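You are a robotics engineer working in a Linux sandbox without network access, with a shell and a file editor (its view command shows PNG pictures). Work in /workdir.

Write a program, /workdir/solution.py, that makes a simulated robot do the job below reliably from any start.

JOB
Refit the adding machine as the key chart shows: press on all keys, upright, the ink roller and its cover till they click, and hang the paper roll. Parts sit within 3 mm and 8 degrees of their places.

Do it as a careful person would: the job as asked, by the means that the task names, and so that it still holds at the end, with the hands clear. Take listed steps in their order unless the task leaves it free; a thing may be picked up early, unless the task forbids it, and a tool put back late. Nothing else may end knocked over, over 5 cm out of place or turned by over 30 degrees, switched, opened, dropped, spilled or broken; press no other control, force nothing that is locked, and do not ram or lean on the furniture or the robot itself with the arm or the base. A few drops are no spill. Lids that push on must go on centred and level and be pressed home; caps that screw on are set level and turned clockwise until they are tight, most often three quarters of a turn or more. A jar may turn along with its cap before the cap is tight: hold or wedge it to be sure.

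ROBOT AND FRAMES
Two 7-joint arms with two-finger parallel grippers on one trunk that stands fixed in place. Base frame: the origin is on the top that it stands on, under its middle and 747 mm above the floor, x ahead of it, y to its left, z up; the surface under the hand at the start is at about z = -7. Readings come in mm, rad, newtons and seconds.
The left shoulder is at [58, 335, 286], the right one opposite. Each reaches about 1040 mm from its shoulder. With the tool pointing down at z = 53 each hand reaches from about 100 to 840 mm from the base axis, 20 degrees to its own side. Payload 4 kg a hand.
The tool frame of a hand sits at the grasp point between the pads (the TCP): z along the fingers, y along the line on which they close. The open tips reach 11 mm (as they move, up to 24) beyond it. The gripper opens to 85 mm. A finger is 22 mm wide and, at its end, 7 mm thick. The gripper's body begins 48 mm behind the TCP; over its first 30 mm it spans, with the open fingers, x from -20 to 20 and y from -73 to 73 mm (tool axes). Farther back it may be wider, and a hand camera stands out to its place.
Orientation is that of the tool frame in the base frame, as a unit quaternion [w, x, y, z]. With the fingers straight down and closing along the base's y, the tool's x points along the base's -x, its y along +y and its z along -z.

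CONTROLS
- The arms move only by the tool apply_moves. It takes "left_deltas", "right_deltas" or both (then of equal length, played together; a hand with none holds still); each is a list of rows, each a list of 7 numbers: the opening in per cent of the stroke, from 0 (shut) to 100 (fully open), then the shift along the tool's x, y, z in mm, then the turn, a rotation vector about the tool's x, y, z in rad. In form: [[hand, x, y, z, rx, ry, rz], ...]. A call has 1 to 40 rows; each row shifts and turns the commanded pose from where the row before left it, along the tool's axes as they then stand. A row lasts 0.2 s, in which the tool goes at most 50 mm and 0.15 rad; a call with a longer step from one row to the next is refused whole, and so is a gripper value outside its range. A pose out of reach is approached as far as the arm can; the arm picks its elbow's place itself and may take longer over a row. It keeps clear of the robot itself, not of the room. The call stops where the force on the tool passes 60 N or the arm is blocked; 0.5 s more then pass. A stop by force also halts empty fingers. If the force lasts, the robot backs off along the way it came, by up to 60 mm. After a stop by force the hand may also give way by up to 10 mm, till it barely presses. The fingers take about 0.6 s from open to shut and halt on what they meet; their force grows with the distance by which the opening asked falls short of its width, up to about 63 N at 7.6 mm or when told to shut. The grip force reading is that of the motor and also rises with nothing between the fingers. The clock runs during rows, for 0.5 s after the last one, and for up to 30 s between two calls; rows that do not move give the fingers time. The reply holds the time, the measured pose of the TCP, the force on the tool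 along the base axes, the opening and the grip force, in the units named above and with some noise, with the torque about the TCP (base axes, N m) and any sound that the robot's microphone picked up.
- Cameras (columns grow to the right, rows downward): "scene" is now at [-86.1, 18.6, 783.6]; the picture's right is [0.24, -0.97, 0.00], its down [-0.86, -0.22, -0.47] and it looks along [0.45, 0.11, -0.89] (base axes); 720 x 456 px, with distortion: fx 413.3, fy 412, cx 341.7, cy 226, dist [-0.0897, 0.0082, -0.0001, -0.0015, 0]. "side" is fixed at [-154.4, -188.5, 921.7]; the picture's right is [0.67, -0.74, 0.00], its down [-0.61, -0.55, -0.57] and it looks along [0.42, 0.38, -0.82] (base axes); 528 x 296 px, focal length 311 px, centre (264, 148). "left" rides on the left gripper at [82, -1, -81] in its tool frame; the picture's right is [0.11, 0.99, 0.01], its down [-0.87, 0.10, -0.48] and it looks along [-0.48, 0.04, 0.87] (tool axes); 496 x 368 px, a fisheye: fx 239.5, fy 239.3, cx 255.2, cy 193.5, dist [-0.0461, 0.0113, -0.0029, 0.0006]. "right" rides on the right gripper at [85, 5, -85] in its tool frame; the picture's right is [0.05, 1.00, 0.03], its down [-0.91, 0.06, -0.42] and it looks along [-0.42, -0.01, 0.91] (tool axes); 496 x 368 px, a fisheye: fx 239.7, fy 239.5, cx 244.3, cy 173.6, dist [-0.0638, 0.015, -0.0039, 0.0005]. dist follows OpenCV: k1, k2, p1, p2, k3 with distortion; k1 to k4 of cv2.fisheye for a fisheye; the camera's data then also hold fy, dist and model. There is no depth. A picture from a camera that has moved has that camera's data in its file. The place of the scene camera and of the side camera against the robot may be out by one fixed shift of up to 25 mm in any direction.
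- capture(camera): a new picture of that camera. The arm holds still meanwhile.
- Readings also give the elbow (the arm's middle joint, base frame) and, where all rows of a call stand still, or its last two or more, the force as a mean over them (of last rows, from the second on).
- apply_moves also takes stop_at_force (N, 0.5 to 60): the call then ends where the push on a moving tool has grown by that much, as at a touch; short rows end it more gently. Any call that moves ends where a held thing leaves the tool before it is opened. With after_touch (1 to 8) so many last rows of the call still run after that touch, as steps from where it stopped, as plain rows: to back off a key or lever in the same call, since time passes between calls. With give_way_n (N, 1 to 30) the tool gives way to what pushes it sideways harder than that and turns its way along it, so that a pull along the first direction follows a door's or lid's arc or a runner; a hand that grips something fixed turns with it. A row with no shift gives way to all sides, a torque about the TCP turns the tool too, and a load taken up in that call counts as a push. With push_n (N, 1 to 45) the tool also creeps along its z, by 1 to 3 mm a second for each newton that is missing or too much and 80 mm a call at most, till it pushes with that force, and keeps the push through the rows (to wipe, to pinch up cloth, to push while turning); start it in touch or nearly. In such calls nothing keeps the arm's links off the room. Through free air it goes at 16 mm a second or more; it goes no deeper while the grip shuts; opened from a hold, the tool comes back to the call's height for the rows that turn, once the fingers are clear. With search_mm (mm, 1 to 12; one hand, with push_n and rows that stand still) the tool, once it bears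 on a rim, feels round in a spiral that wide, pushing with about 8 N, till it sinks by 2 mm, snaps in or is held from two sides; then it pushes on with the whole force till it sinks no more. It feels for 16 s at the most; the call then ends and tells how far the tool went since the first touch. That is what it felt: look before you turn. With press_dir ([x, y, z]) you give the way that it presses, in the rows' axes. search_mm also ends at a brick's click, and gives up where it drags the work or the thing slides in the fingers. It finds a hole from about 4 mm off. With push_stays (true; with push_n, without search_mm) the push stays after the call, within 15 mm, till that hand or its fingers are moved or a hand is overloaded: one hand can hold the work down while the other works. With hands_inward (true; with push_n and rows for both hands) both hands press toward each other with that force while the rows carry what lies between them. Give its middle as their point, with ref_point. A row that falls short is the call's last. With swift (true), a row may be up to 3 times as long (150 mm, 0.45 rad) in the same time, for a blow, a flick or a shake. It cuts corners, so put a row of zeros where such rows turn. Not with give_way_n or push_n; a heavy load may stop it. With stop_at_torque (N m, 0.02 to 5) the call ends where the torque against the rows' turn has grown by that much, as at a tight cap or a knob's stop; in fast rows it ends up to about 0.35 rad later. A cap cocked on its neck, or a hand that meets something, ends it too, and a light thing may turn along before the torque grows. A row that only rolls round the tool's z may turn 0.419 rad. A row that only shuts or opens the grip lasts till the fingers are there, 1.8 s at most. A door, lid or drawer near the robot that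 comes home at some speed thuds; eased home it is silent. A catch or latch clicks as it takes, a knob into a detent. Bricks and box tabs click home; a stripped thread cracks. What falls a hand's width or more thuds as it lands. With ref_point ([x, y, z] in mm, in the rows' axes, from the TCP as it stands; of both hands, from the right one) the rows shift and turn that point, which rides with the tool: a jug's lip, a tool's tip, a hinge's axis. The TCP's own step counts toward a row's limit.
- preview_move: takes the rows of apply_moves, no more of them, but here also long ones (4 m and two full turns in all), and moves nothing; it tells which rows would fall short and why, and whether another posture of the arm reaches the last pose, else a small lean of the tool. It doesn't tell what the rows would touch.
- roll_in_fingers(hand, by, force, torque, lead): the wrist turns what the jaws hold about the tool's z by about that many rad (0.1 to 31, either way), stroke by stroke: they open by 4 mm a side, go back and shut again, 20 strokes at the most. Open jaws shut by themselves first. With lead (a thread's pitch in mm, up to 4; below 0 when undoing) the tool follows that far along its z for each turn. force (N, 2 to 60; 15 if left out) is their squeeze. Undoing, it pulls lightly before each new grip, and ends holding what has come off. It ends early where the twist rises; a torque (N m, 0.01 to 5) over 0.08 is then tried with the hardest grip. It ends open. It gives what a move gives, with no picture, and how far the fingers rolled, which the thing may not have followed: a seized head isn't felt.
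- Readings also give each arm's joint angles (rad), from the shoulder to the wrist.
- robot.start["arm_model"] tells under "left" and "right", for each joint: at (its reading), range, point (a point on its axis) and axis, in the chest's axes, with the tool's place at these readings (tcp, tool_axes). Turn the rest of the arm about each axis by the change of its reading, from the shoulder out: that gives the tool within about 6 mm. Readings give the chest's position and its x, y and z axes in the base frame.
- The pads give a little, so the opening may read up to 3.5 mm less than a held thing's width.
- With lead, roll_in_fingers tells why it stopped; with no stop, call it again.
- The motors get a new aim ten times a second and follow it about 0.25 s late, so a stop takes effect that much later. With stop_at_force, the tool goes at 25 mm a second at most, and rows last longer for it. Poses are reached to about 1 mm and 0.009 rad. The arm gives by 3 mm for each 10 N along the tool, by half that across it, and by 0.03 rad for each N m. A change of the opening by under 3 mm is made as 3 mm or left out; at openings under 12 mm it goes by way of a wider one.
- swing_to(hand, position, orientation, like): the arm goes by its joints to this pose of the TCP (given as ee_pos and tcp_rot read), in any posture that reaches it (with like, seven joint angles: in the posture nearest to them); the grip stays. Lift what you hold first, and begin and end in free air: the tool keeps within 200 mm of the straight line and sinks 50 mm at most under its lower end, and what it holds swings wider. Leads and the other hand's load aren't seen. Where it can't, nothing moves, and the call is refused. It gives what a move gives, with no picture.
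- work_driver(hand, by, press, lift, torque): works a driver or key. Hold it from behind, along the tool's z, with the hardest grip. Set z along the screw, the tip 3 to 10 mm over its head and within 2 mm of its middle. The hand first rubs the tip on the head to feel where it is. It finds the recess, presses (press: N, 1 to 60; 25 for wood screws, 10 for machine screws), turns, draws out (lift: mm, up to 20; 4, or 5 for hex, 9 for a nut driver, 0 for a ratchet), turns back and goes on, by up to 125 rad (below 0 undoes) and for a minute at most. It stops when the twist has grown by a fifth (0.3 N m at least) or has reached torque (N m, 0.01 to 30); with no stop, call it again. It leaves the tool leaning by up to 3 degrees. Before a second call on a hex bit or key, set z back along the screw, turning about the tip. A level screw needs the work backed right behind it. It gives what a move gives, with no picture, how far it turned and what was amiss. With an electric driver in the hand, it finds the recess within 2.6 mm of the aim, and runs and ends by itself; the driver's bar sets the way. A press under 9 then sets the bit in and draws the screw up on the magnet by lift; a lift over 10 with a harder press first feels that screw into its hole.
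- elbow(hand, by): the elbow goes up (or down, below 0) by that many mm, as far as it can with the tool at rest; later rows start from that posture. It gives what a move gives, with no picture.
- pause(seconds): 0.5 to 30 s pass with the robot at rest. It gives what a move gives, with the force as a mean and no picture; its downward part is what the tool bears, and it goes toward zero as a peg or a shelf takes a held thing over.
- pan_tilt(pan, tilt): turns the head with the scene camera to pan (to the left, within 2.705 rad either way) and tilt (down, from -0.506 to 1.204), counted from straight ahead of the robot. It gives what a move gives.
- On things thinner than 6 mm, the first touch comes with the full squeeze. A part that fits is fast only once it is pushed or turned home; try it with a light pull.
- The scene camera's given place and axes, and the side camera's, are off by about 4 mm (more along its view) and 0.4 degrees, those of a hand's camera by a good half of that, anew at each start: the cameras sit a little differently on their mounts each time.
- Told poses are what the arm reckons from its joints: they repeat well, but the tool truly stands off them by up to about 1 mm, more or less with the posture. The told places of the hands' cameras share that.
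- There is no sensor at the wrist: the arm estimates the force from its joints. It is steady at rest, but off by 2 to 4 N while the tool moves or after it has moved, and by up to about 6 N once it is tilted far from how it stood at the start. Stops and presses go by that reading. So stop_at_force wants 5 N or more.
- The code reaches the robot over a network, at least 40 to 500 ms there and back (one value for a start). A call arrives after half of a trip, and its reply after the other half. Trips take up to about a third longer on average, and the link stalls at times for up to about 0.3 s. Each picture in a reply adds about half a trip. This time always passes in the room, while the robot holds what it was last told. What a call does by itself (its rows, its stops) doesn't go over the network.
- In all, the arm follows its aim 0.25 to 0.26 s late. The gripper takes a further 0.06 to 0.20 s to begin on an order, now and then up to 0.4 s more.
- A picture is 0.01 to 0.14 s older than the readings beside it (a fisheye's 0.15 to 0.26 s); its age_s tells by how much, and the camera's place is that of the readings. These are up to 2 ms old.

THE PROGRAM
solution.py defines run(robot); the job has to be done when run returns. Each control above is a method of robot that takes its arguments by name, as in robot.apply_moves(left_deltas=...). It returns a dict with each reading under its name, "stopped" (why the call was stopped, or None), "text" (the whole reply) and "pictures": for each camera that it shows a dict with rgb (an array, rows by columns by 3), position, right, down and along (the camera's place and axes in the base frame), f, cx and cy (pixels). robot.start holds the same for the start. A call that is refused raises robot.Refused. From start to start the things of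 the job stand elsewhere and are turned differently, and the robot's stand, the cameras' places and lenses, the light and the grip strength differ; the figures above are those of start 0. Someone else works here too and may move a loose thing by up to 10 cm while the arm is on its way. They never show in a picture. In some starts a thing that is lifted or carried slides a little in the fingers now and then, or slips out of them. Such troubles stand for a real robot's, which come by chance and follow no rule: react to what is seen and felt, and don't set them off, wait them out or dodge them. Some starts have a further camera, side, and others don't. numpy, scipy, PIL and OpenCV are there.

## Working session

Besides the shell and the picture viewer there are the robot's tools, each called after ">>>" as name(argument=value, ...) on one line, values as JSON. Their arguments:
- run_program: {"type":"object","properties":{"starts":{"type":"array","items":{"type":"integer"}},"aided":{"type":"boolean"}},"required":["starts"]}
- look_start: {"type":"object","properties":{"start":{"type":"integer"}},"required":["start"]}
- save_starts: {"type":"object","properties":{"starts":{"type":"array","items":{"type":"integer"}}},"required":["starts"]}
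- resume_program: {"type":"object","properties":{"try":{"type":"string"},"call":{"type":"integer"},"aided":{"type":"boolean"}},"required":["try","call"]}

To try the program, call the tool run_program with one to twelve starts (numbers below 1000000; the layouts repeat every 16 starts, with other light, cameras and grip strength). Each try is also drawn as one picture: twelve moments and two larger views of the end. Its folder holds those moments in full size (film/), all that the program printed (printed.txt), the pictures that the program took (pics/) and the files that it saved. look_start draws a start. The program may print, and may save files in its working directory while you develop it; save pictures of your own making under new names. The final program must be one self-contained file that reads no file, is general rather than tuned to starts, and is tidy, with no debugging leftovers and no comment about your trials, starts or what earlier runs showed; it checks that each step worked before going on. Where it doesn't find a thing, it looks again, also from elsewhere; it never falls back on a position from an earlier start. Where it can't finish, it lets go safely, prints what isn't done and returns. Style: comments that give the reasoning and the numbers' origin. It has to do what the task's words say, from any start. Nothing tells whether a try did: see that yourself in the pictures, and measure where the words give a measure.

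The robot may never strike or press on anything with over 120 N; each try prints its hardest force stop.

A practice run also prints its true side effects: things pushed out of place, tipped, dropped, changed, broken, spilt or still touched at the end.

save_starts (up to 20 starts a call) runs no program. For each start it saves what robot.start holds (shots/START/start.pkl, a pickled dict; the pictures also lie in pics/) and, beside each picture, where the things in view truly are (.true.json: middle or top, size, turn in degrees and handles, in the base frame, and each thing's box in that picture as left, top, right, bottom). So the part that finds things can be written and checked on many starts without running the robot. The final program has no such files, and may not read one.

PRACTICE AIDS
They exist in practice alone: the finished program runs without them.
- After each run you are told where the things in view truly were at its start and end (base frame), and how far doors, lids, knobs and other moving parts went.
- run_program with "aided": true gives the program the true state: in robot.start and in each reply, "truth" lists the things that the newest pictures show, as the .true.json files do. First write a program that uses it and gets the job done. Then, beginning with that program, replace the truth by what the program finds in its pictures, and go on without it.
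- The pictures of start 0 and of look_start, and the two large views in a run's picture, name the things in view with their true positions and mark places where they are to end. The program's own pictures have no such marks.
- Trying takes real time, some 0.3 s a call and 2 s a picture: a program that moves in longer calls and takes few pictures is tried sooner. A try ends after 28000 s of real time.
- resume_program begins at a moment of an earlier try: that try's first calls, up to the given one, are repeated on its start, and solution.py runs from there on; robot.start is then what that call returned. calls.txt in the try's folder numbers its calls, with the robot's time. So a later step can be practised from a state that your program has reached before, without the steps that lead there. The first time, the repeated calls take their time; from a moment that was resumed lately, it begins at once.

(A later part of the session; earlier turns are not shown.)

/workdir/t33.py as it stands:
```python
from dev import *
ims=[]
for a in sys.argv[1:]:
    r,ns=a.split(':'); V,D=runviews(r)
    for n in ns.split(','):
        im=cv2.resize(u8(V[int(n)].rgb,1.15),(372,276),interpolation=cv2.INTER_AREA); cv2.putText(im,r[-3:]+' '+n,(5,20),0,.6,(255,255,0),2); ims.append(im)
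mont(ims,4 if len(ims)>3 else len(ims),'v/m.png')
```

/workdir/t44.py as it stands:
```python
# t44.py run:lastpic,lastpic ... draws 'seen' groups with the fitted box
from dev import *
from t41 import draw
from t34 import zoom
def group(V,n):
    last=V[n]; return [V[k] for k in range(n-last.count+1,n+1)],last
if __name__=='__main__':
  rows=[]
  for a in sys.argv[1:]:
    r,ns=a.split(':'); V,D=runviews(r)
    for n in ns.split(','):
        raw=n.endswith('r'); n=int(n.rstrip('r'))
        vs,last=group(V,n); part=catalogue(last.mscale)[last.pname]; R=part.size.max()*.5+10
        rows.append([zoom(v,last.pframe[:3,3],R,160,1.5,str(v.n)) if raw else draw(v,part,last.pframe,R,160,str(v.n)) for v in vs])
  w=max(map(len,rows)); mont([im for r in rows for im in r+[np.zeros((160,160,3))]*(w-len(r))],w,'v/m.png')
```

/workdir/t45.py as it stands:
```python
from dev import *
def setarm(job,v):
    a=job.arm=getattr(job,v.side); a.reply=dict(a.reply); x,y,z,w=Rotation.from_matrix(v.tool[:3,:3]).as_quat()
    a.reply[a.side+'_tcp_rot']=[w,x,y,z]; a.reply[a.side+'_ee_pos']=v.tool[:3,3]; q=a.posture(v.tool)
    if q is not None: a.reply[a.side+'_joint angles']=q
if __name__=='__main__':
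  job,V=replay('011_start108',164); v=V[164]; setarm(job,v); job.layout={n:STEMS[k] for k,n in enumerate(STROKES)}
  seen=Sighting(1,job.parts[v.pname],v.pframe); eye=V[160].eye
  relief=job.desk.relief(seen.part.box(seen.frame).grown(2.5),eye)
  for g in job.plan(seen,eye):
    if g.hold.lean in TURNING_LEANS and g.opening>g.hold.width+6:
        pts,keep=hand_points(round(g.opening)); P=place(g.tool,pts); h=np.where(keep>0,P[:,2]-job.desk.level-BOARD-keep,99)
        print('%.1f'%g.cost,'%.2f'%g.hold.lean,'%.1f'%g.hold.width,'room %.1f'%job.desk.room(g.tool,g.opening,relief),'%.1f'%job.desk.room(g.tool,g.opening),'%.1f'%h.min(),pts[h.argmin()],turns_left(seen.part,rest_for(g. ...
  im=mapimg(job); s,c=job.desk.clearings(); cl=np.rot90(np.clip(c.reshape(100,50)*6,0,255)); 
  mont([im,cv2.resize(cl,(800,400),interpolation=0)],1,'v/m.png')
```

```bash
cd /workdir && cat src/e_fit.py && cat src/h_desk.py
```

```text
# ----------------------------------------------------------------------------
# Loose parts are measured by painting their faces over the pictures
# ----------------------------------------------------------------------------
CIRCLE = np.array([(math.cos(k * 15 * DEG), math.sin(k * 15 * DEG)) for k in range(24)])
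CUBE_TURNS = Rotation.create_group("O").as_matrix().round()      # the 24 ways that a box can lie


def uppermost(frame, size):
    """A box's frame turned so that z stands on the face that looks up, and its size along those axes."""
    way = max(CUBE_TURNS, key=lambda way: frame[2, :3] @ way[:, 2] + 1e-3 * np.trace(way))
    return frame @ pose(rotation=way), np.abs(size @ way)


class Patch:
    """The pixels round a part, laid out in mm on the plane that faces the camera there."""

    def __init__(self, view, corners, margin, blockers=(), backdrop=(), fineness=50):
        """Blockers are boxes that may hide the part; backdrop holds groups of boxes that show behind it."""
        self.eye, self.middle = view.eye, corners.mean(0)
        self.range = norm(self.middle - self.eye)
        self.axes = turn(swing_between(Z, unit(self.eye - self.middle)))
        radius = norm(self.flat(corners)).max() + margin
        self.pixel = self.range / view.focal[0]
        self.step = max(self.pixel, radius / fineness)
        side = 2 * int(radius / self.step) + 1
        grid = plane_grid(pose(self.middle, self.axes), side, side, self.step)
        self.picture = view.sample(grid)
        self.spots = self.flat(grid.reshape(-1, 3))
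        near = (self.outside(corners) < margin).reshape(side, side)
        self.used = near & visible(view, grid, blockers)
        self.share = self.used.sum() / near.sum()
        self.spots, self.sights = self.flat(grid[self.used]), grid[self.used] - self.eye
        # The background may change smoothly on the way round the part.
        angles = np.arctan2(self.spots[:, 1], self.spots[:, 0])[:, None] * [1, 2, 3]
        self.waves = np.column_stack([np.cos(angles), np.sin(angles)])
        self.behind = [np.min([self.outside(box.corners()[some]) for box in group], 0)
                       for group in backdrop for some in (np.s_[:], np.s_[1::2])]       # whole boxes, and their tops
        self.soften(0)

    def soften(self, blur):
        picture = cv2.GaussianBlur(self.picture, (0, 0), blur / self.step) if blur else self.picture
        self.colours = picture[self.used]
        self.blur = math.hypot(blur, 0.9 * self.pixel)     # the lenses blur by about 0.9 px
        self.background = np.column_stack([self.waves, *map(self.cover, self.behind)])

    def flat(self, points):
        local = (points - self.eye) @ self.axes
        return local[..., :2] * (-self.range / local[..., 2:])

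    def outside(self, corners, radius=0.0):
        """How far each pixel lies outside the hull of some corners, or of balls round them."""
        flat = self.flat(corners)
        if radius:
            flat = (flat[:, None] + radius * CIRCLE[::2]).reshape(-1, 2)
        hull = flat[cv2.convexHull(flat.astype(np.float32), returnPoints=False)[:, 0]]
        normals = unit(np.roll(hull, -1, 0) - hull)[:, ::-1] * [1, -1]
        return (normals @ self.spots.T - np.sum(hull * normals, 1)[:, None]).max(0)

    def cover(self, distances):
        """The blurred share of each pixel that lies inside an outline."""
        return 0.5 - 0.5 * np.tanh(0.85 * distances / self.blur)

    def on_plane(self, frame):
        """Where each pixel's line of sight meets a frame's x-y plane, in that frame."""
        eye, sights = place(inverse(frame), self.eye), self.sights @ frame[:3, :3]
        return eye[:2] - sights[:, :2] * eye[2] / np.minimum(sights[:, 2:], -1e-3)

    def layers(self, part, frame, swell):
        """The shares of background, contact shadow, silhouette and single faces in each pixel."""
        outside, faces = part.paint(self, frame, swell)
        around = 1 - self.cover(outside)
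        shadow = around * np.exp(-np.maximum(outside, 0) / 2.5)
        return np.column_stack([around, shadow, around[:, None] * self.background, 1 - around, *faces])


def fit_part(part, patches, start, spreads, blurs, rounds=6):
    """Moves a part from a start pose till its painted faces explain the patches best.

    Each layer's colour is solved for anew, so light and colour cast do not matter. spreads tells how far the
    pose may shift and turn in its own axes. Returns the pose and what is left unexplained, as a log spread.
    """
    spreads = np.array([*spreads, 0.2])     # the last lets the outline swell, as bright things do in a picture
    values = np.zeros(7)
    free = np.flatnonzero(spreads)

    def posed(at):
        change = at * spreads
        return start @ pose(change[:3], turn(change[3:6])), change[6]

    for blur in blurs:
        weights = [np.ones((len(patch.spots), 1)) for patch in patches]
        for patch in patches:
            patch.soften(blur)
        for _ in range(rounds):
            curvature, pull, unexplained = np.eye(len(free)), -values[free], 0.0
            for index, patch in enumerate(patches):
                layers, weight = patch.layers(part, *posed(values)), weights[index]
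                explain = np.linalg.solve((layers * weight).T @ layers + 0.01 * np.eye(layers.shape[1]),
                                          (layers * weight).T)
                paints = explain @ patch.colours
                rest = patch.colours - layers @ paints
                # Whitening lets the colour ratios, which shade does not touch, count for more than brightness.
                noise = np.linalg.cholesky((rest * weight).T @ rest / weight.sum() + 0.5 * np.eye(3))
                whiten = np.linalg.inv(noise).T
                rest = rest @ whiten
                slopes = []
                for step in 1e-3 * np.eye(7)[free]:
                    slope = (patch.layers(part, *posed(values + step)) - layers) @ paints @ whiten / 1e-3
                    slopes.append(((slope - layers @ (explain @ slope)) * np.sqrt(weight)).ravel())
                slopes = np.array(slopes)
                alike = 30 * (patch.blur / patch.step) ** 2     # so many neighbouring pixels share one error
                curvature += slopes @ slopes.T / alike
                pull += slopes @ (rest * np.sqrt(weight)).ravel() / alike
                weights[index] = 1 / (1 + np.sum(rest ** 2, 1, keepdims=True) / 8)
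                unexplained += np.log(np.diag(noise)).mean() / len(patches)
            values[free] += np.linalg.solve(curvature, pull)
    return posed(values)[0], unexplained


class Block:
    """A key, the ink roller or the cover. Its frame lies in its middle, with the legend on top and the socket below."""

    def __init__(self, name, size, radius, socket=None, glyph=None):
        self.name, self.size, self.radius = name, np.asarray(size, float), radius
        self.socket, self.glyph = socket, glyph
        self.top = pose(Z * self.size[2] / 2)
        self.underside = pose(-Z * self.size[2] / 2, turn(X * math.pi))
        # One face's shade gives way to the next half way round the rounded edge between them.
        core, bevel = self.size / 2 - radius, radius * math.sqrt(0.5)
        quarters = [(a, b, math.cos(t), math.sin(t)) for a in (-1, 1) for b in (-1, 1) for t in (0, 0.785, 1.57)]
        self.faces = [np.array([core * np.roll([1, a, b], axis) + bevel * np.roll([1, a * c, b * s], axis)
                                for a, b, c, s in quarters]) for axis in (2, 0)]

    def box(self, frame):
        return Box(frame, self.size, self.radius)

    def corners(self, frame):
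        return self.box(frame).corners()

    def contour(self, frame, eye):
        """Points on the silhouette and round the uppermost face, with their normals."""
        lying, size = uppermost(frame, self.size)
        box, spacing = Box(lying, size, self.radius), size.min() / 8
        return [np.vstack(both) for both in zip(box.outline(eye, spacing), box.rim(eye, spacing))]

    def paint(self, patch, frame, swell):
        """How far each pixel lies outside the silhouette, and the shares of the faces and marks in it."""
        outside = patch.outside(Box(frame, self.size - 2 * self.radius).corners(), self.radius) - swell
        facing = np.copysign(1, place(inverse(frame), patch.eye))
        end, flank = (patch.cover(patch.outside(place(frame, face * facing)) - swell) for face in self.faces)
        plane, mark = (self.top, self.glyph) if facing[2] > 0 else (self.underside, self.socket)
        spots = patch.on_plane(frame @ plane)
        ink = mark.ink(spots, patch.blur) if mark else 0 * end
        return outside, [end, end[:, None] * np.clip(spots / self.size[:2], -1, 1), flank * (1 - end), ink]


class Roll:
    """The paper roll. Its frame lies in its middle, with x along the axle."""
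    name, glyph = "paper roll", None

    def __init__(self, scale):
        self.size = scale * np.array([57.1, 48.2, 48.2])
        self.axle = scale * np.array([84.8, 6.4])

    def box(self, frame):
        return Box(frame, self.size)

    @staticmethod
    def rings(frame, places, diameter):
        ring = CIRCLE @ np.array([Y, Z]) * diameter / 2
        return place(frame, np.vstack([ring + X * x for x in places]))

    def corners(self, frame):
        return np.vstack([self.rings(frame, (-size[0] / 2, size[0] / 2), size[1]) for size in (self.size, self.axle)])

    def contour(self, frame, eye):
        """Points on what shows of the paper's two rims, with their normals."""
        points = self.rings(frame, (-self.size[0] / 2, self.size[0] / 2), self.size[1])
        spokes = place(inverse(frame), points) * [0, 1, 1] @ frame[:3, :3].T
        shown = np.sum(spokes * (eye - points), 1) > 0
        return points[shown], unit(np.cross(np.cross(spokes, frame[:3, 0]), points - eye))[shown]

    def paint(self, patch, frame, swell):
        def outside(places, diameter):
            return patch.outside(self.rings(frame, places, diameter)) - swell

        half, eye = self.size[0] / 2, place(inverse(frame), patch.eye)
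        paper, faces = outside((-half, half), self.size[1]), []
        barrel = patch.cover(paper)
        for end in (-1, 1):
            axle = patch.cover(outside((end * half, end * self.axle[0] / 2), self.axle[1]))
            if end * eye[0] > half:
                disc = patch.cover(outside([end * half], self.size[1]))
                faces += [axle, axle * patch.cover(paper), disc * (1 - axle)]
                barrel = barrel * (1 - disc)
            else:
                faces += [axle * (1 - patch.cover(paper)), 0 * axle, 0 * axle]
        # The barrel darkens toward its sides.
        across = unit(np.cross(frame[:3, 0], patch.eye - frame[:3, 3]))
        aside = np.clip(patch.sights @ across / (self.size[1] / 2), -1, 1)
        return paper, faces + [barrel[:, None] * aside[:, None] ** [1, 2, 5, 6]]


def contour_match(view, part, frame, others):
    """How well the picture's edges bear out each of some poses that lie near a part's expected one."""
    points, normals = part.contour(frame, view.eye)
    seen = visible(view, points + normals) & visible(view, points - normals)
    changes = np.array(others) @ inverse(frame)

    def colours(spots):
        return np.maximum(view.sample(np.array([place(change, spots) for change in changes])), 0) + 10

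    inner, outer = (np.log(colours(points + aside * normals)) for aside in (-0.8, 0.8))
    steps = norm(outer - inner)[:, seen]
    scores = np.sum(steps / (steps + 0.3), 1) / max(seen.sum(), 8)      # a strong edge counts little more than a fair one
    if part.glyph and unit(view.eye - frame[:3, 3]) @ frame[:3, 2] > 0.4:
        spots = 0.9 * part.glyph.scale * plane_grid(np.eye(4), 16, 16, 1).reshape(-1, 3)
        ink = part.glyph.sign * part.glyph.ink(spots[:, :2], 0.7)
        scores += 0.3 * standardised(colours(place(frame @ part.top, spots)).mean(-1)) @ standardised(ink)
    return scores


def standardised(rows):
    return unit(rows - rows.mean(-1, keepdims=True))


# ----------------------------------------------------------------------------
# The desk, and how much room a hand has on it
# ----------------------------------------------------------------------------
BOARD = 8.0     # the thickness of the two boards on which the parts are laid out


@functools.lru_cache(maxsize=None)
def hand_points(gap):
    """Points all over a hand, in its tool frame, and the distance that each should keep from things."""
    tool = np.eye(4)
    boxes = hand_boxes(tool, gap) + [spanning(tool, (-40, 40), (-42, 42), (-330, -78)),      # wrist
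                                     spanning(tool, (40, 108), (-25, 25), (-125, -72))]      # camera
    points = []
    for box in boxes:
        counts = np.clip(np.ceil(box.half / 2), 2, 6).astype(int)
        lattice = np.array(list(itertools.product(*(np.linspace(-1, 1, count) for count in counts))))
        points.append(place(box.frame, lattice[np.abs(lattice).max(1) == 1] * box.half))
    points = np.vstack(points)
    return points, np.clip((tip_reach(gap) - points[:, 2] - 20) / 8, 0, 12)


class Desk:
    """What stands on the desk: the machine, the chart, the robot's own feet, and a map of everything else."""
    STEP, HEIGHT = 2.0, 12.0        # the map's cells, and its plane, which cuts through the keys
    UNSEEN, TAKEN, BARE = range(3)

    def __init__(self, machine, chart, arms):
        self.machine, self.chart = machine, chart
        self.grid = plane_grid(pose([330, 50, 0]), 400, 800, self.STEP)     # all that the hands can reach
        self.cells = np.full(self.grid.shape[:2], self.UNSEEN, np.uint8)
        self.warmth = np.zeros(self.grid.shape[:2], np.float32)
        self.seen_from = np.full(self.grid.shape[:2], np.inf)
        base = np.eye(4)
        self.feet = [pose(arm.shoulder * [1, 1, 0]) for arm in arms]
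        self.robot = [spanning(base, (-100, 75), (-55, 55), (-20, 110)),        # the head's mast and its foot
                      spanning(base, (-100, 50), (-35, 35), (0, 900))]
        for foot in self.feet:      # each arm's column, and the plate that it stands on
            self.robot += [Box(shifted(foot, 140 * Z), (92, 92, 420), 46), spanning(foot, (-50, 50), (-50, 50), (-20, 0))]
        self.walls = []

    @property
    def level(self):
        return self.machine.frame[2, 3]

    def solids(self):
        """The boxes of all that is known to stand in a hand's or a camera's way."""
        boxes = [self.machine.shape(name) for name in ("deck", "hump", "plinth", "forks")]
        boxes += [part.box(self.machine.frame @ seat) for part, seat in self.machine.fitted.items() if not part.glyph]
        return boxes + [self.chart.shades()[0][0].grown(4), *self.robot]

    def index(self, points):
        offset = (np.asarray(points)[..., :2] - self.grid[0, 0, :2]) / self.STEP
        return np.array([-offset[..., 1], offset[..., 0]])

    def note(self, view, blockers=()):
        """Enters a view in the map, wherever it looks down about as steeply as the best view before it."""
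        away = norm((self.grid - view.eye)[..., :2])
        cells = np.argwhere(away < np.minimum(self.seen_from + 30, 1.6 * (view.eye[2] - self.level)))
        window = tuple(slice(low, high + 1) for low, high in zip(cells.min(0), cells.max(0)))
        grid = self.grid[window] + Z * (self.level + self.HEIGHT)
        colours = view.sample(grid)
        wood = paints(view, colours)["wood"]
        new = np.zeros_like(wood)
        new[tuple((cells - cells.min(0)).T)] = True
        new &= wood | (colours[..., 0] < 245)       # overexposed wood looks white
        new[new] = visible(view, grid[new], [*self.solids(), *blockers])
        self.cells[window][new] = np.where(wood[new], self.BARE, self.TAKEN)
        self.warmth[window][new] = (hues(colours[new]) - view.tints[0])[:, 0]
        self.seen_from[window][new] = away[window][new]

    def around(self, spot, radius):
        return norm((self.grid - spot)[..., :2]) < radius

    def on_fixtures(self, spots):
        """Which spots lie on the reams or the chart or beyond the desk: on anything larger than a part."""
        huge = self.distances(self.distances(self.cells == self.BARE) > 55) < 55 + 4
        return map_coordinates(huge, self.index(np.reshape(spots, (-1, 3))), order=0, mode="nearest")

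    def find_walls(self):
        """Follows the desk's left and right edges. A wall may stand beyond either."""
        large = cv2.morphologyEx(np.uint8(self.cells == self.TAKEN), cv2.MORPH_OPEN, disc(21))
        edge = self.grid[(self.cells == self.BARE) & (cv2.dilate(large, disc(3)) > 0)]
        bare = self.grid[::5, ::5][self.cells[::5, ::5] == self.BARE]
        self.walls = []
        for side in (-1, 1):
            best = (60, None)       # an edge has to show for 120 mm
            for angle in (90 * side + np.arange(-20, 21)) * DEG:
                outward = turn(Z * angle)
                counts = np.convolve(np.histogram(edge @ outward[:, 0], np.arange(400, 900, 2))[0], np.ones(5), "same")
                distance = 401 + 2 * counts.argmax()
                if counts.max() > best[0] and np.mean(bare @ outward[:, 0] > distance + 10) < 0.003:
                    best = (counts.max(), spanning(pose(rotation=outward), (distance, 2000), (-2000, 2000), (0, 2000)))
            self.walls += [best[1]] if best[1] else []

    def distances(self, mask):
        """How far each cell lies outside a mask, below 0 inside it."""
        mask = np.uint8(mask)
        return self.STEP * (cv2.distanceTransform(1 - mask, cv2.DIST_L2, 5) - cv2.distanceTransform(mask, cv2.DIST_L2, 5))

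    def relief(self, spared=None, eye=None):
        """Heights and distance maps of the things on the map, leaving out what a box covered as seen from an eye.

        Small things are no higher than a key on a board (25 mm), large ones no higher than the roll (60 mm).
        """
        taken = cv2.morphologyEx(np.uint8(self.cells == self.TAKEN), cv2.MORPH_CLOSE, disc(3)) > 0
        if spared:
            points = self.grid[taken] + Z * (self.level + self.HEIGHT)
            taken[taken] = ~(spared.hides(eye, points) | spared.hides(spared.frame[:3, 3] + 2000 * Z, points))
        # The arms' plates and the machine are known better than the map shows them.
        for foot in self.feet:
            taken &= np.abs(self.grid - foot[:3, 3]).max(-1) > 54
        taken[taken] = self.machine.shape("deck").distance(self.grid[taken] + Z * (self.level + self.HEIGHT)) > 4
        small = cv2.morphologyEx(np.uint8(taken), cv2.MORPH_OPEN, disc(3))
        large = cv2.morphologyEx(small, cv2.MORPH_OPEN, disc(21))
        large = cv2.dilate(large, disc(9)) & small      # gives the corners back
        return [(25, self.distances(small)), (60, self.distances(large))]

    def room(self, tool, gap, relief=(), boxes=()):
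        """How far a hand stays from everything."""
        points, keep = hand_points(round(gap))
        points = place(tool, points)
        heights = points[:, 2] - self.level
        distances = [box.distance(points) for box in (*self.solids(), *self.walls, *boxes)]
        # The desk's height is known better than the map, and the fingertips feel their own way to it.
        distances.append(np.where(keep > 0, heights - BOARD + keep / 2, np.inf))
        for height, spread in relief:
            aside = map_coordinates(spread, self.index(points), order=1, mode="nearest")
            distances.append(np.maximum(aside, heights - height))
        return np.min(np.array(distances) - keep)

    def clearings(self):
        """Spots all over the desk, and how far round each there is nothing but even, bare wood."""
        warmth = cv2.medianBlur(self.warmth, 5)
        edges = cv2.morphologyEx(warmth, cv2.MORPH_GRADIENT, disc(5)) > 0.09       # where a board ends
        things = cv2.morphologyEx(np.uint8((self.cells != self.BARE) | edges), cv2.MORPH_OPEN, disc(3))
        return self.grid[::8, ::8].reshape(-1, 3) + Z * self.level, self.distances(things)[::8, ::8].ravel()
```

```bash
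cd /workdir && grep -h -B12 -A3 "press 28 False \[ 0.4 " runs/015*/log.txt | cut -c1-420 | head -30; cat devtail.py | head -90
```

```text
1512 c863 p136   press 28 True [ 0.52 -0.31  0.13] 0
1515 c864 p136   press 40 True [ 0.52 -0.81 -1.07] 1
1535 c875 p138 seen plus 0.97 0.96 [330.3  -58.11  13.84] -27.05 tilt 0.00
1535 c875 p138 grasp 0.64 17.94 26.94 lean 0 [  0.79 383.46  34.56   0.    -0.     0.31]
1544 c879 p139   there 0.90 0.00 [-1.  0.  0.] True
1555 c886 p139   gap 18.00 17.94 33.80 [ 0.41 -0.32 -0.14]
1569 c895 p140   hold 0.00 [0.   2.25 0.  ] True
1569 c895 p140   track 0.90 [-0.49  0.78  0.96] 0.03
1574 c898 p141   hold 0.00 [1.5 0.  0. ] True
1574 c898 p141   track 0.90 [0.1  0.03 0.24] 0.04
1581 c903 p141   landed plus False [ 0.09 -0.08  3.9 ] [-0.5  0.1  2.1] 0 18.00
1591 c908 p141   press 15 True [ 0.2   0.71 -0.17] 0
1594 c909 p141   press 28 False [ 0.4   0.81 -0.57] 0
1595 c910 p141 SETBACK the plus did not click home [404.7 249.6  70.2] 0.00 
1601 c914 p142   new [('plus', 0.47, 404, 250, 39)]
1611 c919 p144 seen 1 0.97 0.95 [ 320.9  -153.88   13.44] 101.48 tilt 0.00


import pickle, time, traceback
_S = dict(pics=0, calls=0, clock=0, views=[], file=None, t0=0, q3=0, ey=0)
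def _f(a):
    if isinstance(a,(float,np.floating)): return '%.2f'%a
    if isinstance(a,np.ndarray): return np.array2string(a,precision=2,suppress_small=True,max_line_width=200)
    return str(a)
def log(*a):
    if _S['file']: print('%d c%d p%d'%(_S['clock'],_S['calls'],_S['pics']),*map(_f,a),file=_S['file'],flush=True)
    else: print(*map(_f,a))
class _R:
    def __init__(s,r): s.r=r; s.start=r.start; s.Refused=r.Refused
    def __getattr__(s,n):
        def call(**k):
            _S['calls']+=1; r=getattr(s.r,n)(**k); _S['clock']=r.get('clock',_S['clock'])
            if n=='capture': _S['pics']+=1; _S['truth']=r.get('truth')
            if n=='preview_move' and 'every row' not in r['text']: log('   preview',r['text'][:200])
            if n=='swing_to': log('   swing',r['left_joint angles'],r['right_joint angles'],r['stopped'])
            if r.get('heard') and r['heard']!='snap': log('   HEARD',r['heard'])
            if r.get('stopped') and ('stop_at_force' not in k or 'as much as was asked' not in r['stopped']): log('   STOP',r['stopped'])
            for a in('left','right'):
                if a+'_elbow' in r and _S['pics']>2: _S['q3']=max(_S['q3'],abs(r[a+'_joint angles'][2])); _S['ey']=max(_S['ey'],r[a+'_elbow'][1])
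            return r
        return call
def dev_start(robot):
    _S['file']=open('log.txt','w'); _S['t0']=time.time(); look=Arm.look; init=Job.__init__
    def jinit(s,r): _S['job']=s; init(s,r)
    def logged(s):
        v=look(s); d=dict(v.__dict__); d['rgb']=v.rgb.astype(np.uint8); m=_S['job'].machine
        d.update(truth={t['name']:t for t in _S['truth'] or []},clock=_S['clock'],n=_S['pics'],side=s.side,mframe=m.frame,mscale=m.scale,fitted={p.name:f for p,f in m.fitted.items()}); _S['views'].append(d); return v
    Arm.look=logged; Job.__init__=jinit
    return _R(robot)
def dev_end(job):
    log('END real %.0f cpu %.0f'%(time.time()-_S['t0'],time.process_time()),'q3',_S['q3'],'elbow y',_S['ey'],'missing',[n for n,p in job.parts.items() if p not in job.machine.fitted])
    d=job.desk
    pickle.dump(dict(views=_S['views'],chart=d and (d.chart.frame,d.chart.scale),cells=d and d.cells),open('views.pkl','wb'))
def say(t): log('   say',t) if 'Setback' not in t else None
def mark(view,tag,part=None,frame=None,count=1):
    _S['views'][-1].update(tag=tag,pname=part and part.name,pframe=frame,count=count); return view
```

```bash
cd /workdir && cat runs/01[2-5]*/log.txt | grep "  press " | awk '{print $5,$6,$NF}' | sort | uniq -c; grep -h -B4 -A1 "press 57" runs/01[2-5]*/log.txt | cut -c1-150 | head -60
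```

```text
    164 15 True 0
    237 15 True 1
      2 28 False 0
      1 28 False 1
     51 28 True 0
    109 28 True 1
      2 40 False 1
      5 40 True 0
     44 40 True 1
      2 50 True 0
      3 50 True 1
      2 57 True 0
2310 c1230 p192   press 28 True [ 0.19  0.27 -1.41] 0
2313 c1231 p192   press 40 True [ 0.09  0.17 -1.41] 0
2316 c1232 p192   press 50 True [ 0.29 -0.03 -1.51] 0
2319 c1233 p192    STOP stopped in row 11 (left hand): the force on the tool passed its limit at 65 N (the readings are from after the stop); the comm
2319 c1233 p192   press 57 True [-0.11  0.07 -1.51] 0
2365 c1258 p197   confirmed 0.56 0.95
--
2126 c1185 p188   press 28 True [ 0.45 -0.12 -1.99] 0
2129 c1186 p188   press 40 True [ 0.25 -0.42 -1.99] 0
2133 c1187 p188   press 50 True [-0.25 -0.62 -2.19] 0
2136 c1188 p188    STOP stopped in row 15 (left hand): the force on the tool passed its limit at 64 N (the readings are from after the stop); the comm
2136 c1188 p188   press 57 True [ 0.05 -1.12 -2.19] 0
2140 c1191 p189   track 0.75 [ 0.48 -0.14 -0.71] 0.17
```

```bash
cd /workdir && cat t48.py; grep -n -E "the 8|seen 8|preview|grasp" runs/015_start117/log.txt | cut -c1-230 | sed -n 1,70p
```

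```text
from dev import *
from t45 import setarm
from t44 import group
LAY={n:STEMS[k] for k,n in enumerate('7 8 9 divide clear 4 5 6 times minus 1 2 3 plus equals 0 point'.split())}
def prep(run,n):
    job,V=replay(run,n); v=V[n]; setarm(job,v); job.layout=LAY; vs,l=group(V,n); job.desk.note(vs[0])
    return job,Sighting(1,job.parts[v.pname],v.pframe),vs
if __name__=='__main__':
  for run,n in (('013_start101',158),('013_start108',170)):
    job,seen,vs=prep(run,n)
    for sk in ([0],SKEWS):
        t=time.time(); G=job.plan(seen,vs[0].eye,sk); print(len(G),time.time()-t)
        for g in G[:3]: print('%.1f'%g.cost,g.hold.lean,'%.1f'%g.opening,g.tool[:3,2],job.arm.posture(g.tool))
    job.load=(job.choose(seen,vs[0].eye) if n==170 else G[0]).hold; t=time.time(); f=job.landing(); print(f[:3,3],f[2,2],job.arm.posture(f@job.load.tool),time.time()-t)
  job,seen,vs=prep('013_start102',173); g=Gauge(vs); o=g.outline(Sighting(0,seen.part,pose([360,-337,13])),[seen.part]); print(g.confirmed(o).spot)
10:203 c110 p30 grasp 0.76 19.37 28.37 lean 0 [  0.27 370.47  39.85   0.    -0.    -2.16]
20:253 c141 p35 grasp 0.70 19.37 28.37 lean 0 [ -1.27 512.27  40.23  -0.     0.    -2.29]
30:314 c180 p40 grasp 6.94 19.37 28.37 lean 0.25 [  0.   229.56  40.14   0.25   0.04   1.71]
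35:351 c203 p44 grasp 0.69 19.37 28.37 lean 0 [ -0.08 320.31  39.6    0.    -0.     1.78]
45:402 c237 p49 grasp 0.65 19.37 28.37 lean 0 [  0.32 286.79  39.69   0.     0.     1.3 ]
55:467 c282 p54 grasp 7.04 19.37 28.37 lean -0.25 [  0.72 193.9   39.43  -0.04   0.25   0.17]
60:505 c303 p58 grasp 0.72 19.37 28.37 lean 0 [  0.72 275.67  33.01  -0.    -0.    -0.64]
74:595 c359 p66 grasp 8.04 19.37 28.37 lean 0.45 [ -0.28 321.07  37.14   0.15  -0.05  -1.82]
79:633 c383 p70 grasp 7.04 19.37 28.37 lean -0.25 [  0.48 199.85  41.02   0.22   0.11  -1.1 ]
85:696 c422 p75 seen 8 0.94 0.92 [104.89 397.04   7.62] 166.89 tilt 0.00
86:696 c423 p75    preview left hand would fall short: row 26 (row 26: the arm would meet the robot's body; short by 17.0 mm and 0.017 rad; no clear posture reaches the last pose from here; it does with the tool turned by [-0.2
87:696 c424 p75    preview left hand would fall short: row 26 (row 26: the arm would meet the robot's body; short by 11.0 mm and 0.017 rad; no clear posture reaches the last pose from here; it does with the tool turned by [-0.0
88:696 c424 p75 SETBACK there is no room yet to grip the 8 [195.6 407.   91.1] 84.80 
90:705 c430 p77 grasp 6.96 19.37 28.37 lean -0.25 [  0.27 234.91  39.37  -0.24   0.08   1.24]
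95:746 c454 p81 grasp 0.73 19.37 28.37 lean 0 [  0.6  325.04  30.52   0.    -0.    -0.29]
105:804 c492 p86 grasp 0.89 19.37 28.37 lean 0 [  0.45 247.87  40.53  -0.     0.    -1.31]
115:866 c535 p91 grasp 6.99 19.37 28.37 lean -0.25 [  0.25 178.28  40.58  -0.03   0.25   0.14]
120:902 c556 p95 grasp 0.71 19.37 28.37 lean 0 [  0.2  275.42  40.47   0.    -0.     0.19]
135:977 c606 p103 grasp 5.66 19.37 28.37 lean 0 [  0.17 328.2   40.21   0.    -0.    -1.85]
140:1017 c630 p107 grasp 0.97 19.37 28.37 lean 0 [ -0.13 254.4   40.5    0.     0.     0.01]
150:1071 c667 p112 grasp 8.69 19.37 28.37 lean -0.72 [-0.87 88.93 32.26  0.44  0.57 -0.67]
156:1131 c705 p117 seen 8 0.93 0.91 [104.96 397.42   7.62] 166.34 tilt 0.00
157:1131 c706 p117    preview left hand would fall short: row 29 (row 29: the arm would meet the robot's body; short by 47.0 mm and 0.052 rad; no clear posture reaches the last pose from here; it does with the tool turned by [-0.4
158:1131 c707 p117    preview left hand would fall short: row 26 (row 26: the arm would meet the robot's body; short by 12.0 mm and 0.017 rad; no clear posture reaches the last pose from here; it does with the tool turned by [-0.1
159:1131 c707 p117 SETBACK there is no room yet to grip the 8 [195.6 408.7  90.8] 85.20 
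165:1179 c735 p122 grasp 0.72 19.37 28.37 lean 0 [  0.92 394.09  32.04   0.    -0.    -1.43]
176:1237 c773 p127 grasp 0.73 19.37 28.37 lean 0 [  1.02 367.9   32.22  -0.    -0.    -0.07]
190:1303 c816 p135 grasp 0.76 19.37 28.37 lean 0 [  0.78 425.77  32.61  -0.    -0.    -2.46]
201:1363 c855 p140 grasp 0.66 19.37 28.37 lean 0 [  1.03 310.8   31.86  -0.    -0.    -0.2 ]
211:1417 c892 p145 grasp 0.94 19.37 28.37 lean 0 [  0.43 248.58  39.48  -0.    -0.    -0.31]
222:1474 c932 p150 grasp 8.42 19.37 28.37 lean -0.60 [  0.77 127.31  32.31  -0.42   0.43   0.77]
227:1518 c957 p154 grasp 0.69 19.37 28.37 lean 0 [  0.84 357.59  31.72  -0.    -0.    -0.5 ]
237:1565 c989 p159 grasp 6.97 19.37 28.37 lean -0.25 [  0.33 204.12  40.87   0.11   0.23  -0.45]
242:1603 c1013 p163 grasp 0.67 19.37 28.37 lean 0 [  0.55 297.04  40.54  -0.    -0.    -0.66]
254:1693 c1071 p169 seen 8 0.91 0.93 [104.25 397.2    7.16] 166.31 tilt 0.00
255:1693 c1072 p169    preview left hand would fall short: row 30 (row 30: the arm would meet the robot's body; short by 84.0 mm and 0.087 rad; no clear posture reaches the last pose from here)
256:1693 c1073 p169    preview left hand would fall short: row 29 (row 29: the arm would meet the robot's body; short by 50.0 mm and 0.052 rad; no clear posture reaches the last pose from here; it does with the tool turned by [-0.
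257:1693 c1074 p169    preview left hand would fall short: row 26 (row 26: the arm would meet the robot's body; short by 16.0 mm and 0.017 rad; no clear posture reaches the last pose from here; it does with the tool turned by [-0.
258:1693 c1074 p169 SETBACK there is no room yet to grip the 8 [195.1 408.6  90.3] 85.20 
261:1705 c1085 p172 seen 8 0.92 0.95 [104.99 397.29   7.4 ] 166.84 tilt 0.00
262:1705 c1086 p172    preview left hand would fall short: row 29 (row 29: the arm would meet the robot's body; short by 81.0 mm and 0.07 rad; no clear posture reaches the last pose from here)
263:1705 c1087 p172    preview left hand would fall short: row 26 (row 26: the arm would meet the robot's body; short by 17.0 mm and 0.017 rad; no clear posture reaches the last pose from here; it does with the tool turned by [-0.
264:1705 c1088 p172    preview left hand would fall short: row 27 (row 27: the arm would meet the robot's body; short by 44.0 mm and 0.035 rad; no clear posture reaches the last pose from here; it does with the tool turned by [-0.
265:1705 c1089 p172    preview left hand would fall short: row 26 (row 26: the arm would meet the robot's body; short by 11.0 mm and 0.017 rad; no clear posture reaches the last pose from here; it does with the tool turned by [-0.
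266:1705 c1089 p172 SETBACK there is no room yet to grip the 8 [195.8 407.4  90.3] 85.20 
269:1716 c1099 p175 seen 8 0.93 0.95 [104.87 397.     6.79] 166.57 tilt 0.00
270:1716 c1100 p175    preview left hand would fall short: row 29 (row 29: the arm would meet the robot's body; short by 83.0 mm and 0.07 rad; no clear posture reaches the last pose from here)
271:1716 c1101 p175    preview left hand would fall short: row 27 (row 27: the arm would meet the robot's body; short by 47.0 mm and 0.052 rad; no clear posture reaches the last pose from here; it does with the tool turned by [-0.
272:1716 c1102 p175    preview left hand would fall short: row 26 (row 26: the arm would meet the robot's body; short by 13.0 mm and 0.017 rad; no clear posture reaches the last pose from here; it does with the tool turned by [-0.
273:1716 c1102 p175 SETBACK there is no room yet to grip the 8 [195.1 408.3  89.4] 85.20 
286:1866 c1187 p198 seen 8 0.90 0.93 [104.59 397.29   7.47] 165.97 tilt 0.00
287:1866 c1188 p198    preview left hand would fall short: row 29 (row 29: the arm would meet the robot's body; short by 48.0 mm and 0.052 rad; no clear posture reaches the last pose from here; it does with the tool turned by [-0.
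288:1866 c1189 p198    preview left hand would fall short: row 26 (row 26: the arm would meet the robot's body; short by 14.0 mm and 0.017 rad; no clear posture reaches the last pose from here; it does with the tool turned by [-0.
289:1866 c1189 p198 SETBACK there is no room yet to grip the 8 [195.5 408.4  91.2] 85.20 
293:1886 c1203 p201 seen 8 0.93 0.95 [104.93 397.28   6.89] 166.43 tilt 0.00
294:1886 c1204 p201    preview left hand would fall short: row 27 (row 27: the arm would meet the robot's body; short by 44.0 mm and 0.035 rad; no clear posture reaches the last pose from here; it does with the tool turned by [-0.
295:1886 c1205 p201    preview left hand would fall short: row 26 (row 26: the arm would meet the robot's body; short by 11.0 mm and 0.017 rad; no clear posture reaches the last pose from here; it does with the tool turned by [-0.
296:1886 c1205 p201 SETBACK there is no room yet to grip the 8 [195.1 408.   90.3] 85.20 
298:1894 c1212 p203 seen 8 0.91 0.94 [104.97 397.29   6.99] 166.52 tilt 0.00
299:1894 c1213 p203    preview left hand would fall short: row 30 (row 30: the arm would meet the robot's body; short by 82.0 mm and 0.07 rad; no clear posture reaches the last pose from here)
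300:1894 c1214 p203    preview left hand would fall short: row 26 (row 26: the arm would meet the robot's body; short by 17.0 mm and 0.017 rad; no clear posture reaches the last pose from here; it does with the tool turned by [-0.
301:1894 c1215 p203    preview left hand would fall short: row 29 (row 29: the arm would meet the robot's body; short by 45.0 mm and 0.035 rad; no clear posture reaches the last pose from here; it does with the tool turned by [-0.
302:1894 c1216 p203    preview left hand would fall short: row 26 (row 26: the arm would meet the robot's body; short by 11.0 mm and 0.017 rad; no clear posture reaches the last pose from here; it does with the tool turned by [-0.
303:1894 c1216 p203 SETBACK there is no room yet to grip the 8 [128.4 430.6  92. ] 85.20 
305:1903 c1223 p205 seen 8 0.91 0.95 [104.92 397.01   6.25] 166.41 tilt 0.00
306:1903 c1224 p205    preview left hand would fall short: row 30 (row 30: the arm would meet the robot's body; short by 86.0 mm and 0.087 rad; no clear posture reaches the last pose from here)
307:1903 c1225 p205    preview left hand would fall short: row 29 (row 29: the arm would meet the robot's body; short by 48.0 mm and 0.052 rad; no clear posture reaches the last pose from here; it does with the tool turned by [-0.
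308:1903 c1226 p205    preview left hand would fall short: row 26 (row 26: the arm would meet the robot's body; short by 16.0 mm and 0.017 rad; no clear posture reaches the last pose from here; it does with the tool turned by [-0.
309:1903 c1226 p205 SETBACK there is no room yet to grip the 8 [128.7 431.7  91.8] 85.20 
312:1916 c1236 p208 seen 8 0.90 0.94 [104.99 397.12   6.41] 166.31 tilt 0.00
```

```bash
cd /workdir && sed -n 312,400p runs/015_start117/log.txt | grep -v preview | cut -c1-170 | head -70; grep preview runs/015_start117/log.txt | sed -n 1,2p; python t33.py 015_start117:74,75
```

```text
1916 c1236 p208 seen 8 0.90 0.94 [104.99 397.12   6.41] 166.31 tilt 0.00
1916 c1239 p208 SETBACK there is no room yet to grip the 8 [195.8 408.   89.5] 85.20 
1928 c1245 p209 SETBACK the 8 is not where it was seen [451.4 156.4  72.8] 85.20 
1962 c1270 p214 SETBACK the 8 was not seen from two sides [ 156.8 -386.    96.4] 85.20 
1966 c1271 p214 SETBACK the right hand finds no place to look from [ 167.4 -386.8  138.9] 85.20 
1970 c1274 p215 SETBACK the 8 is not where it was seen [ 155.  -257.6   93.3] 85.20 
1970 c1274 p215 SETBACK the right hand finds no place to look from [ 155.  -257.6   93.3] 85.20 
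1982 c1281 p217   track 0.93 [-0.11  0.86 -0.15] 0.07
1982 c1281 p217 machine moved [-0.11 -1.14 -0.15] 0.07
2030 c1307 p225 survey [('ink roller', 0.95, 286, -115, 11), ('8', 0.94, 105, 397, 5), ('cover', 0.91, 343, -326, 16), ('paper roll', 0.89, 411, -204, 27), ('8', 0.68, 12
2044 c1315 p227   track 0.92 [ 0.32  1.17 -0.08] 0.12
2044 c1315 p227 machine moved [ 0.32  1.17 -0.08] 0.12
2087 c1339 p235 survey [('ink roller', 0.95, 286, -115, 11), ('8', 0.94, 105, 397, 5), ('cover', 0.91, 343, -326, 16), ('paper roll', 0.89, 411, -204, 27), ('8', 0.68, 12
2097 c1347 p237   lead 8 0.05 166.28
2101 c1350 p238   lead 8 0.09 166.28
2101 c1350 p238 seen 8 0.93 0.94 [104.86 397.23   7.33] 166.28 tilt 0.00
2101 c1352 p238 SETBACK there is no room yet to grip the 8 [195.4 407.9  91. ] 85.20 
2109 c1359 p240   lead 8 0.07 166.46
2109 c1359 p240 seen 8 0.92 0.95 [104.95 397.15   7.23] 166.46 tilt 0.00
2109 c1361 p240 SETBACK there is no room yet to grip the 8 [129.2 430.6  91.7] 85.20 
2117 c1368 p242   lead 8 0.05 165.88
2120 c1371 p243   lead 8 0.09 165.88
2120 c1371 p243 seen 8 0.92 0.94 [104.9  397.     6.74] 165.88 tilt 0.00
2120 c1374 p243 SETBACK there is no room yet to grip the 8 [195.6 407.9  89.8] 85.20 
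2128 c1381 p245   lead 8 0.05 166.49
2132 c1384 p246   lead 8 0.09 166.49
2132 c1384 p246 seen 8 0.91 0.94 [104.97 397.13   6.91] 166.49 tilt 0.00
2132 c1387 p246 SETBACK there is no room yet to grip the 8 [195.4 408.3  89.8] 85.20 
2140 c1394 p248   lead 8 0.06 166.06
2140 c1394 p248 seen 8 0.90 0.94 [104.98 397.13   6.93] 166.06 tilt 0.00
2140 c1398 p248 grasp 48.29 19.37 34.87 lean -0.60 [ 0.97 90.82 32.57  0.05  0.6  -0.09]
2153 c1405 p249   there 0.86 0.00 [-1. -1.  0.] True
2159 c1408 p249   gap 22.10 19.37 56.40 [ 0.29 -0.24  0.12]
2176 c1417 p250 set down 8 True [-0.65  0.4  -0.22] [235.   545.     6.36] 0
2198 c1431 p252   lead 8 0.08 89.58
2198 c1431 p252 seen 8 0.96 0.96 [232.24 543.68   7.54] 89.58 tilt 0.00
2198 c1431 p252 grasp 3.98 19.37 24.37 lean 0 [  0.89 274.52  33.11  -0.    -0.    -2.47]
2206 c1436 p253   there 0.88 0.00 [0. 0. 0.] True
2212 c1440 p253   gap 19.20 19.37 39.50 [ 0.18 -0.46  0.01]
2222 c1446 p254   hold 0.00 [ 0.   -0.75  0.  ] True
2222 c1446 p254   track 0.76 [ 0.03 -0.29  0.08] 0.07
2227 c1449 p255   hold 0.00 [ 0.   -0.75  0.  ] True
2227 c1449 p255   track 0.71 [ 0.05 -0.1  -0.11] 0.00
2232 c1453 p255   landed 8 False [-0.25  0.83  4.18] [0.6 3.4 1. ] 0 19.20
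2240 c1458 p255   press 15 True [ 0.45 -0.09 -0.49] 0
2242 c1459 p255   press 28 True [ 0.55 -0.29 -1.59] 1
2246 c1462 p256   track 0.93 [-0.22  0.07  0.16] 0.05
2246 c1462 p256   review clear 0.96 True
2246 c1462 p256   review plus 0.96 True
2246 c1462 p256   review minus 0.98 True
2246 c1462 p256   review times 0.96 True
2246 c1462 p256   review 4 0.93 True
2246 c1462 p256   review 7 0.93 True
2246 c1462 p256   review 9 0.89 True
2246 c1462 p256   review 5 0.94 True
2246 c1462 p256   review equals 0.94 True
2246 c1462 p256   review point 0.98 True
2246 c1462 p256   review 1 0.95 True
2246 c1462 p256   review 0 0.94 True
2246 c1462 p256   review 6 0.90 True
2246 c1462 p256   review divide 0.95 True
2246 c1462 p256   review 2 0.95 True
2246 c1462 p256   review 3 0.94 True
2246 c1462 p256   review 8 0.92 True
2262 c1469 p256    swing [-0.04, -0.115, 0.414, 1.883, 0.045, 1.358, 0.745] [-0.197, 0.072, 0.115, 1.812, -0.007, 1.26, 0.81] None
2294 c1489 p261   ways [(0.7, 'ink roller', 0.4, 0.9, -0.0), (0.02, 'ink roller', 0.0, 0.0, 1.0), (-0.5, 'ink roller', -0.4, -0.9, 0.0), (-0.52, 'ink roller', -0.0, -0.0,
2317 c1500 p263   ways 7 [(1.08, 'ink roller', 0.4, 0.9, -0.0), (0.02, 'ink roller', 0.0, 0.0, 1.0), (-0.5, 'ink roller', -0.4, -0.9, 0.0), (-0.52, 'ink roller', -0.0, -0
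2317 c1500 p263   confirmed 0.68 1.00
2317 c1500 p263 seen ink roller 0.87 1.00 [ 287.28 -115.42    8.1 ] -21.30 tilt 90.00
2317 c1500 p263 grasp 9.76 16.52 25.52 lean 0 [  0.76 312.65  30.81  -0.     0.    -1.13]
696 c423 p75    preview left hand would fall short: row 26 (row 26: the arm would meet the robot's body; short by 17.0 mm and 0.017 rad; no clear posture reaches the last pose from here; it does with the tool turned by [-0.2
696 c424 p75    preview left hand would fall short: row 26 (row 26: the arm would meet the robot's body; short by 11.0 mm and 0.017 rad; no clear posture reaches the last pose from here; it does with the tool turned by [-0.0
```

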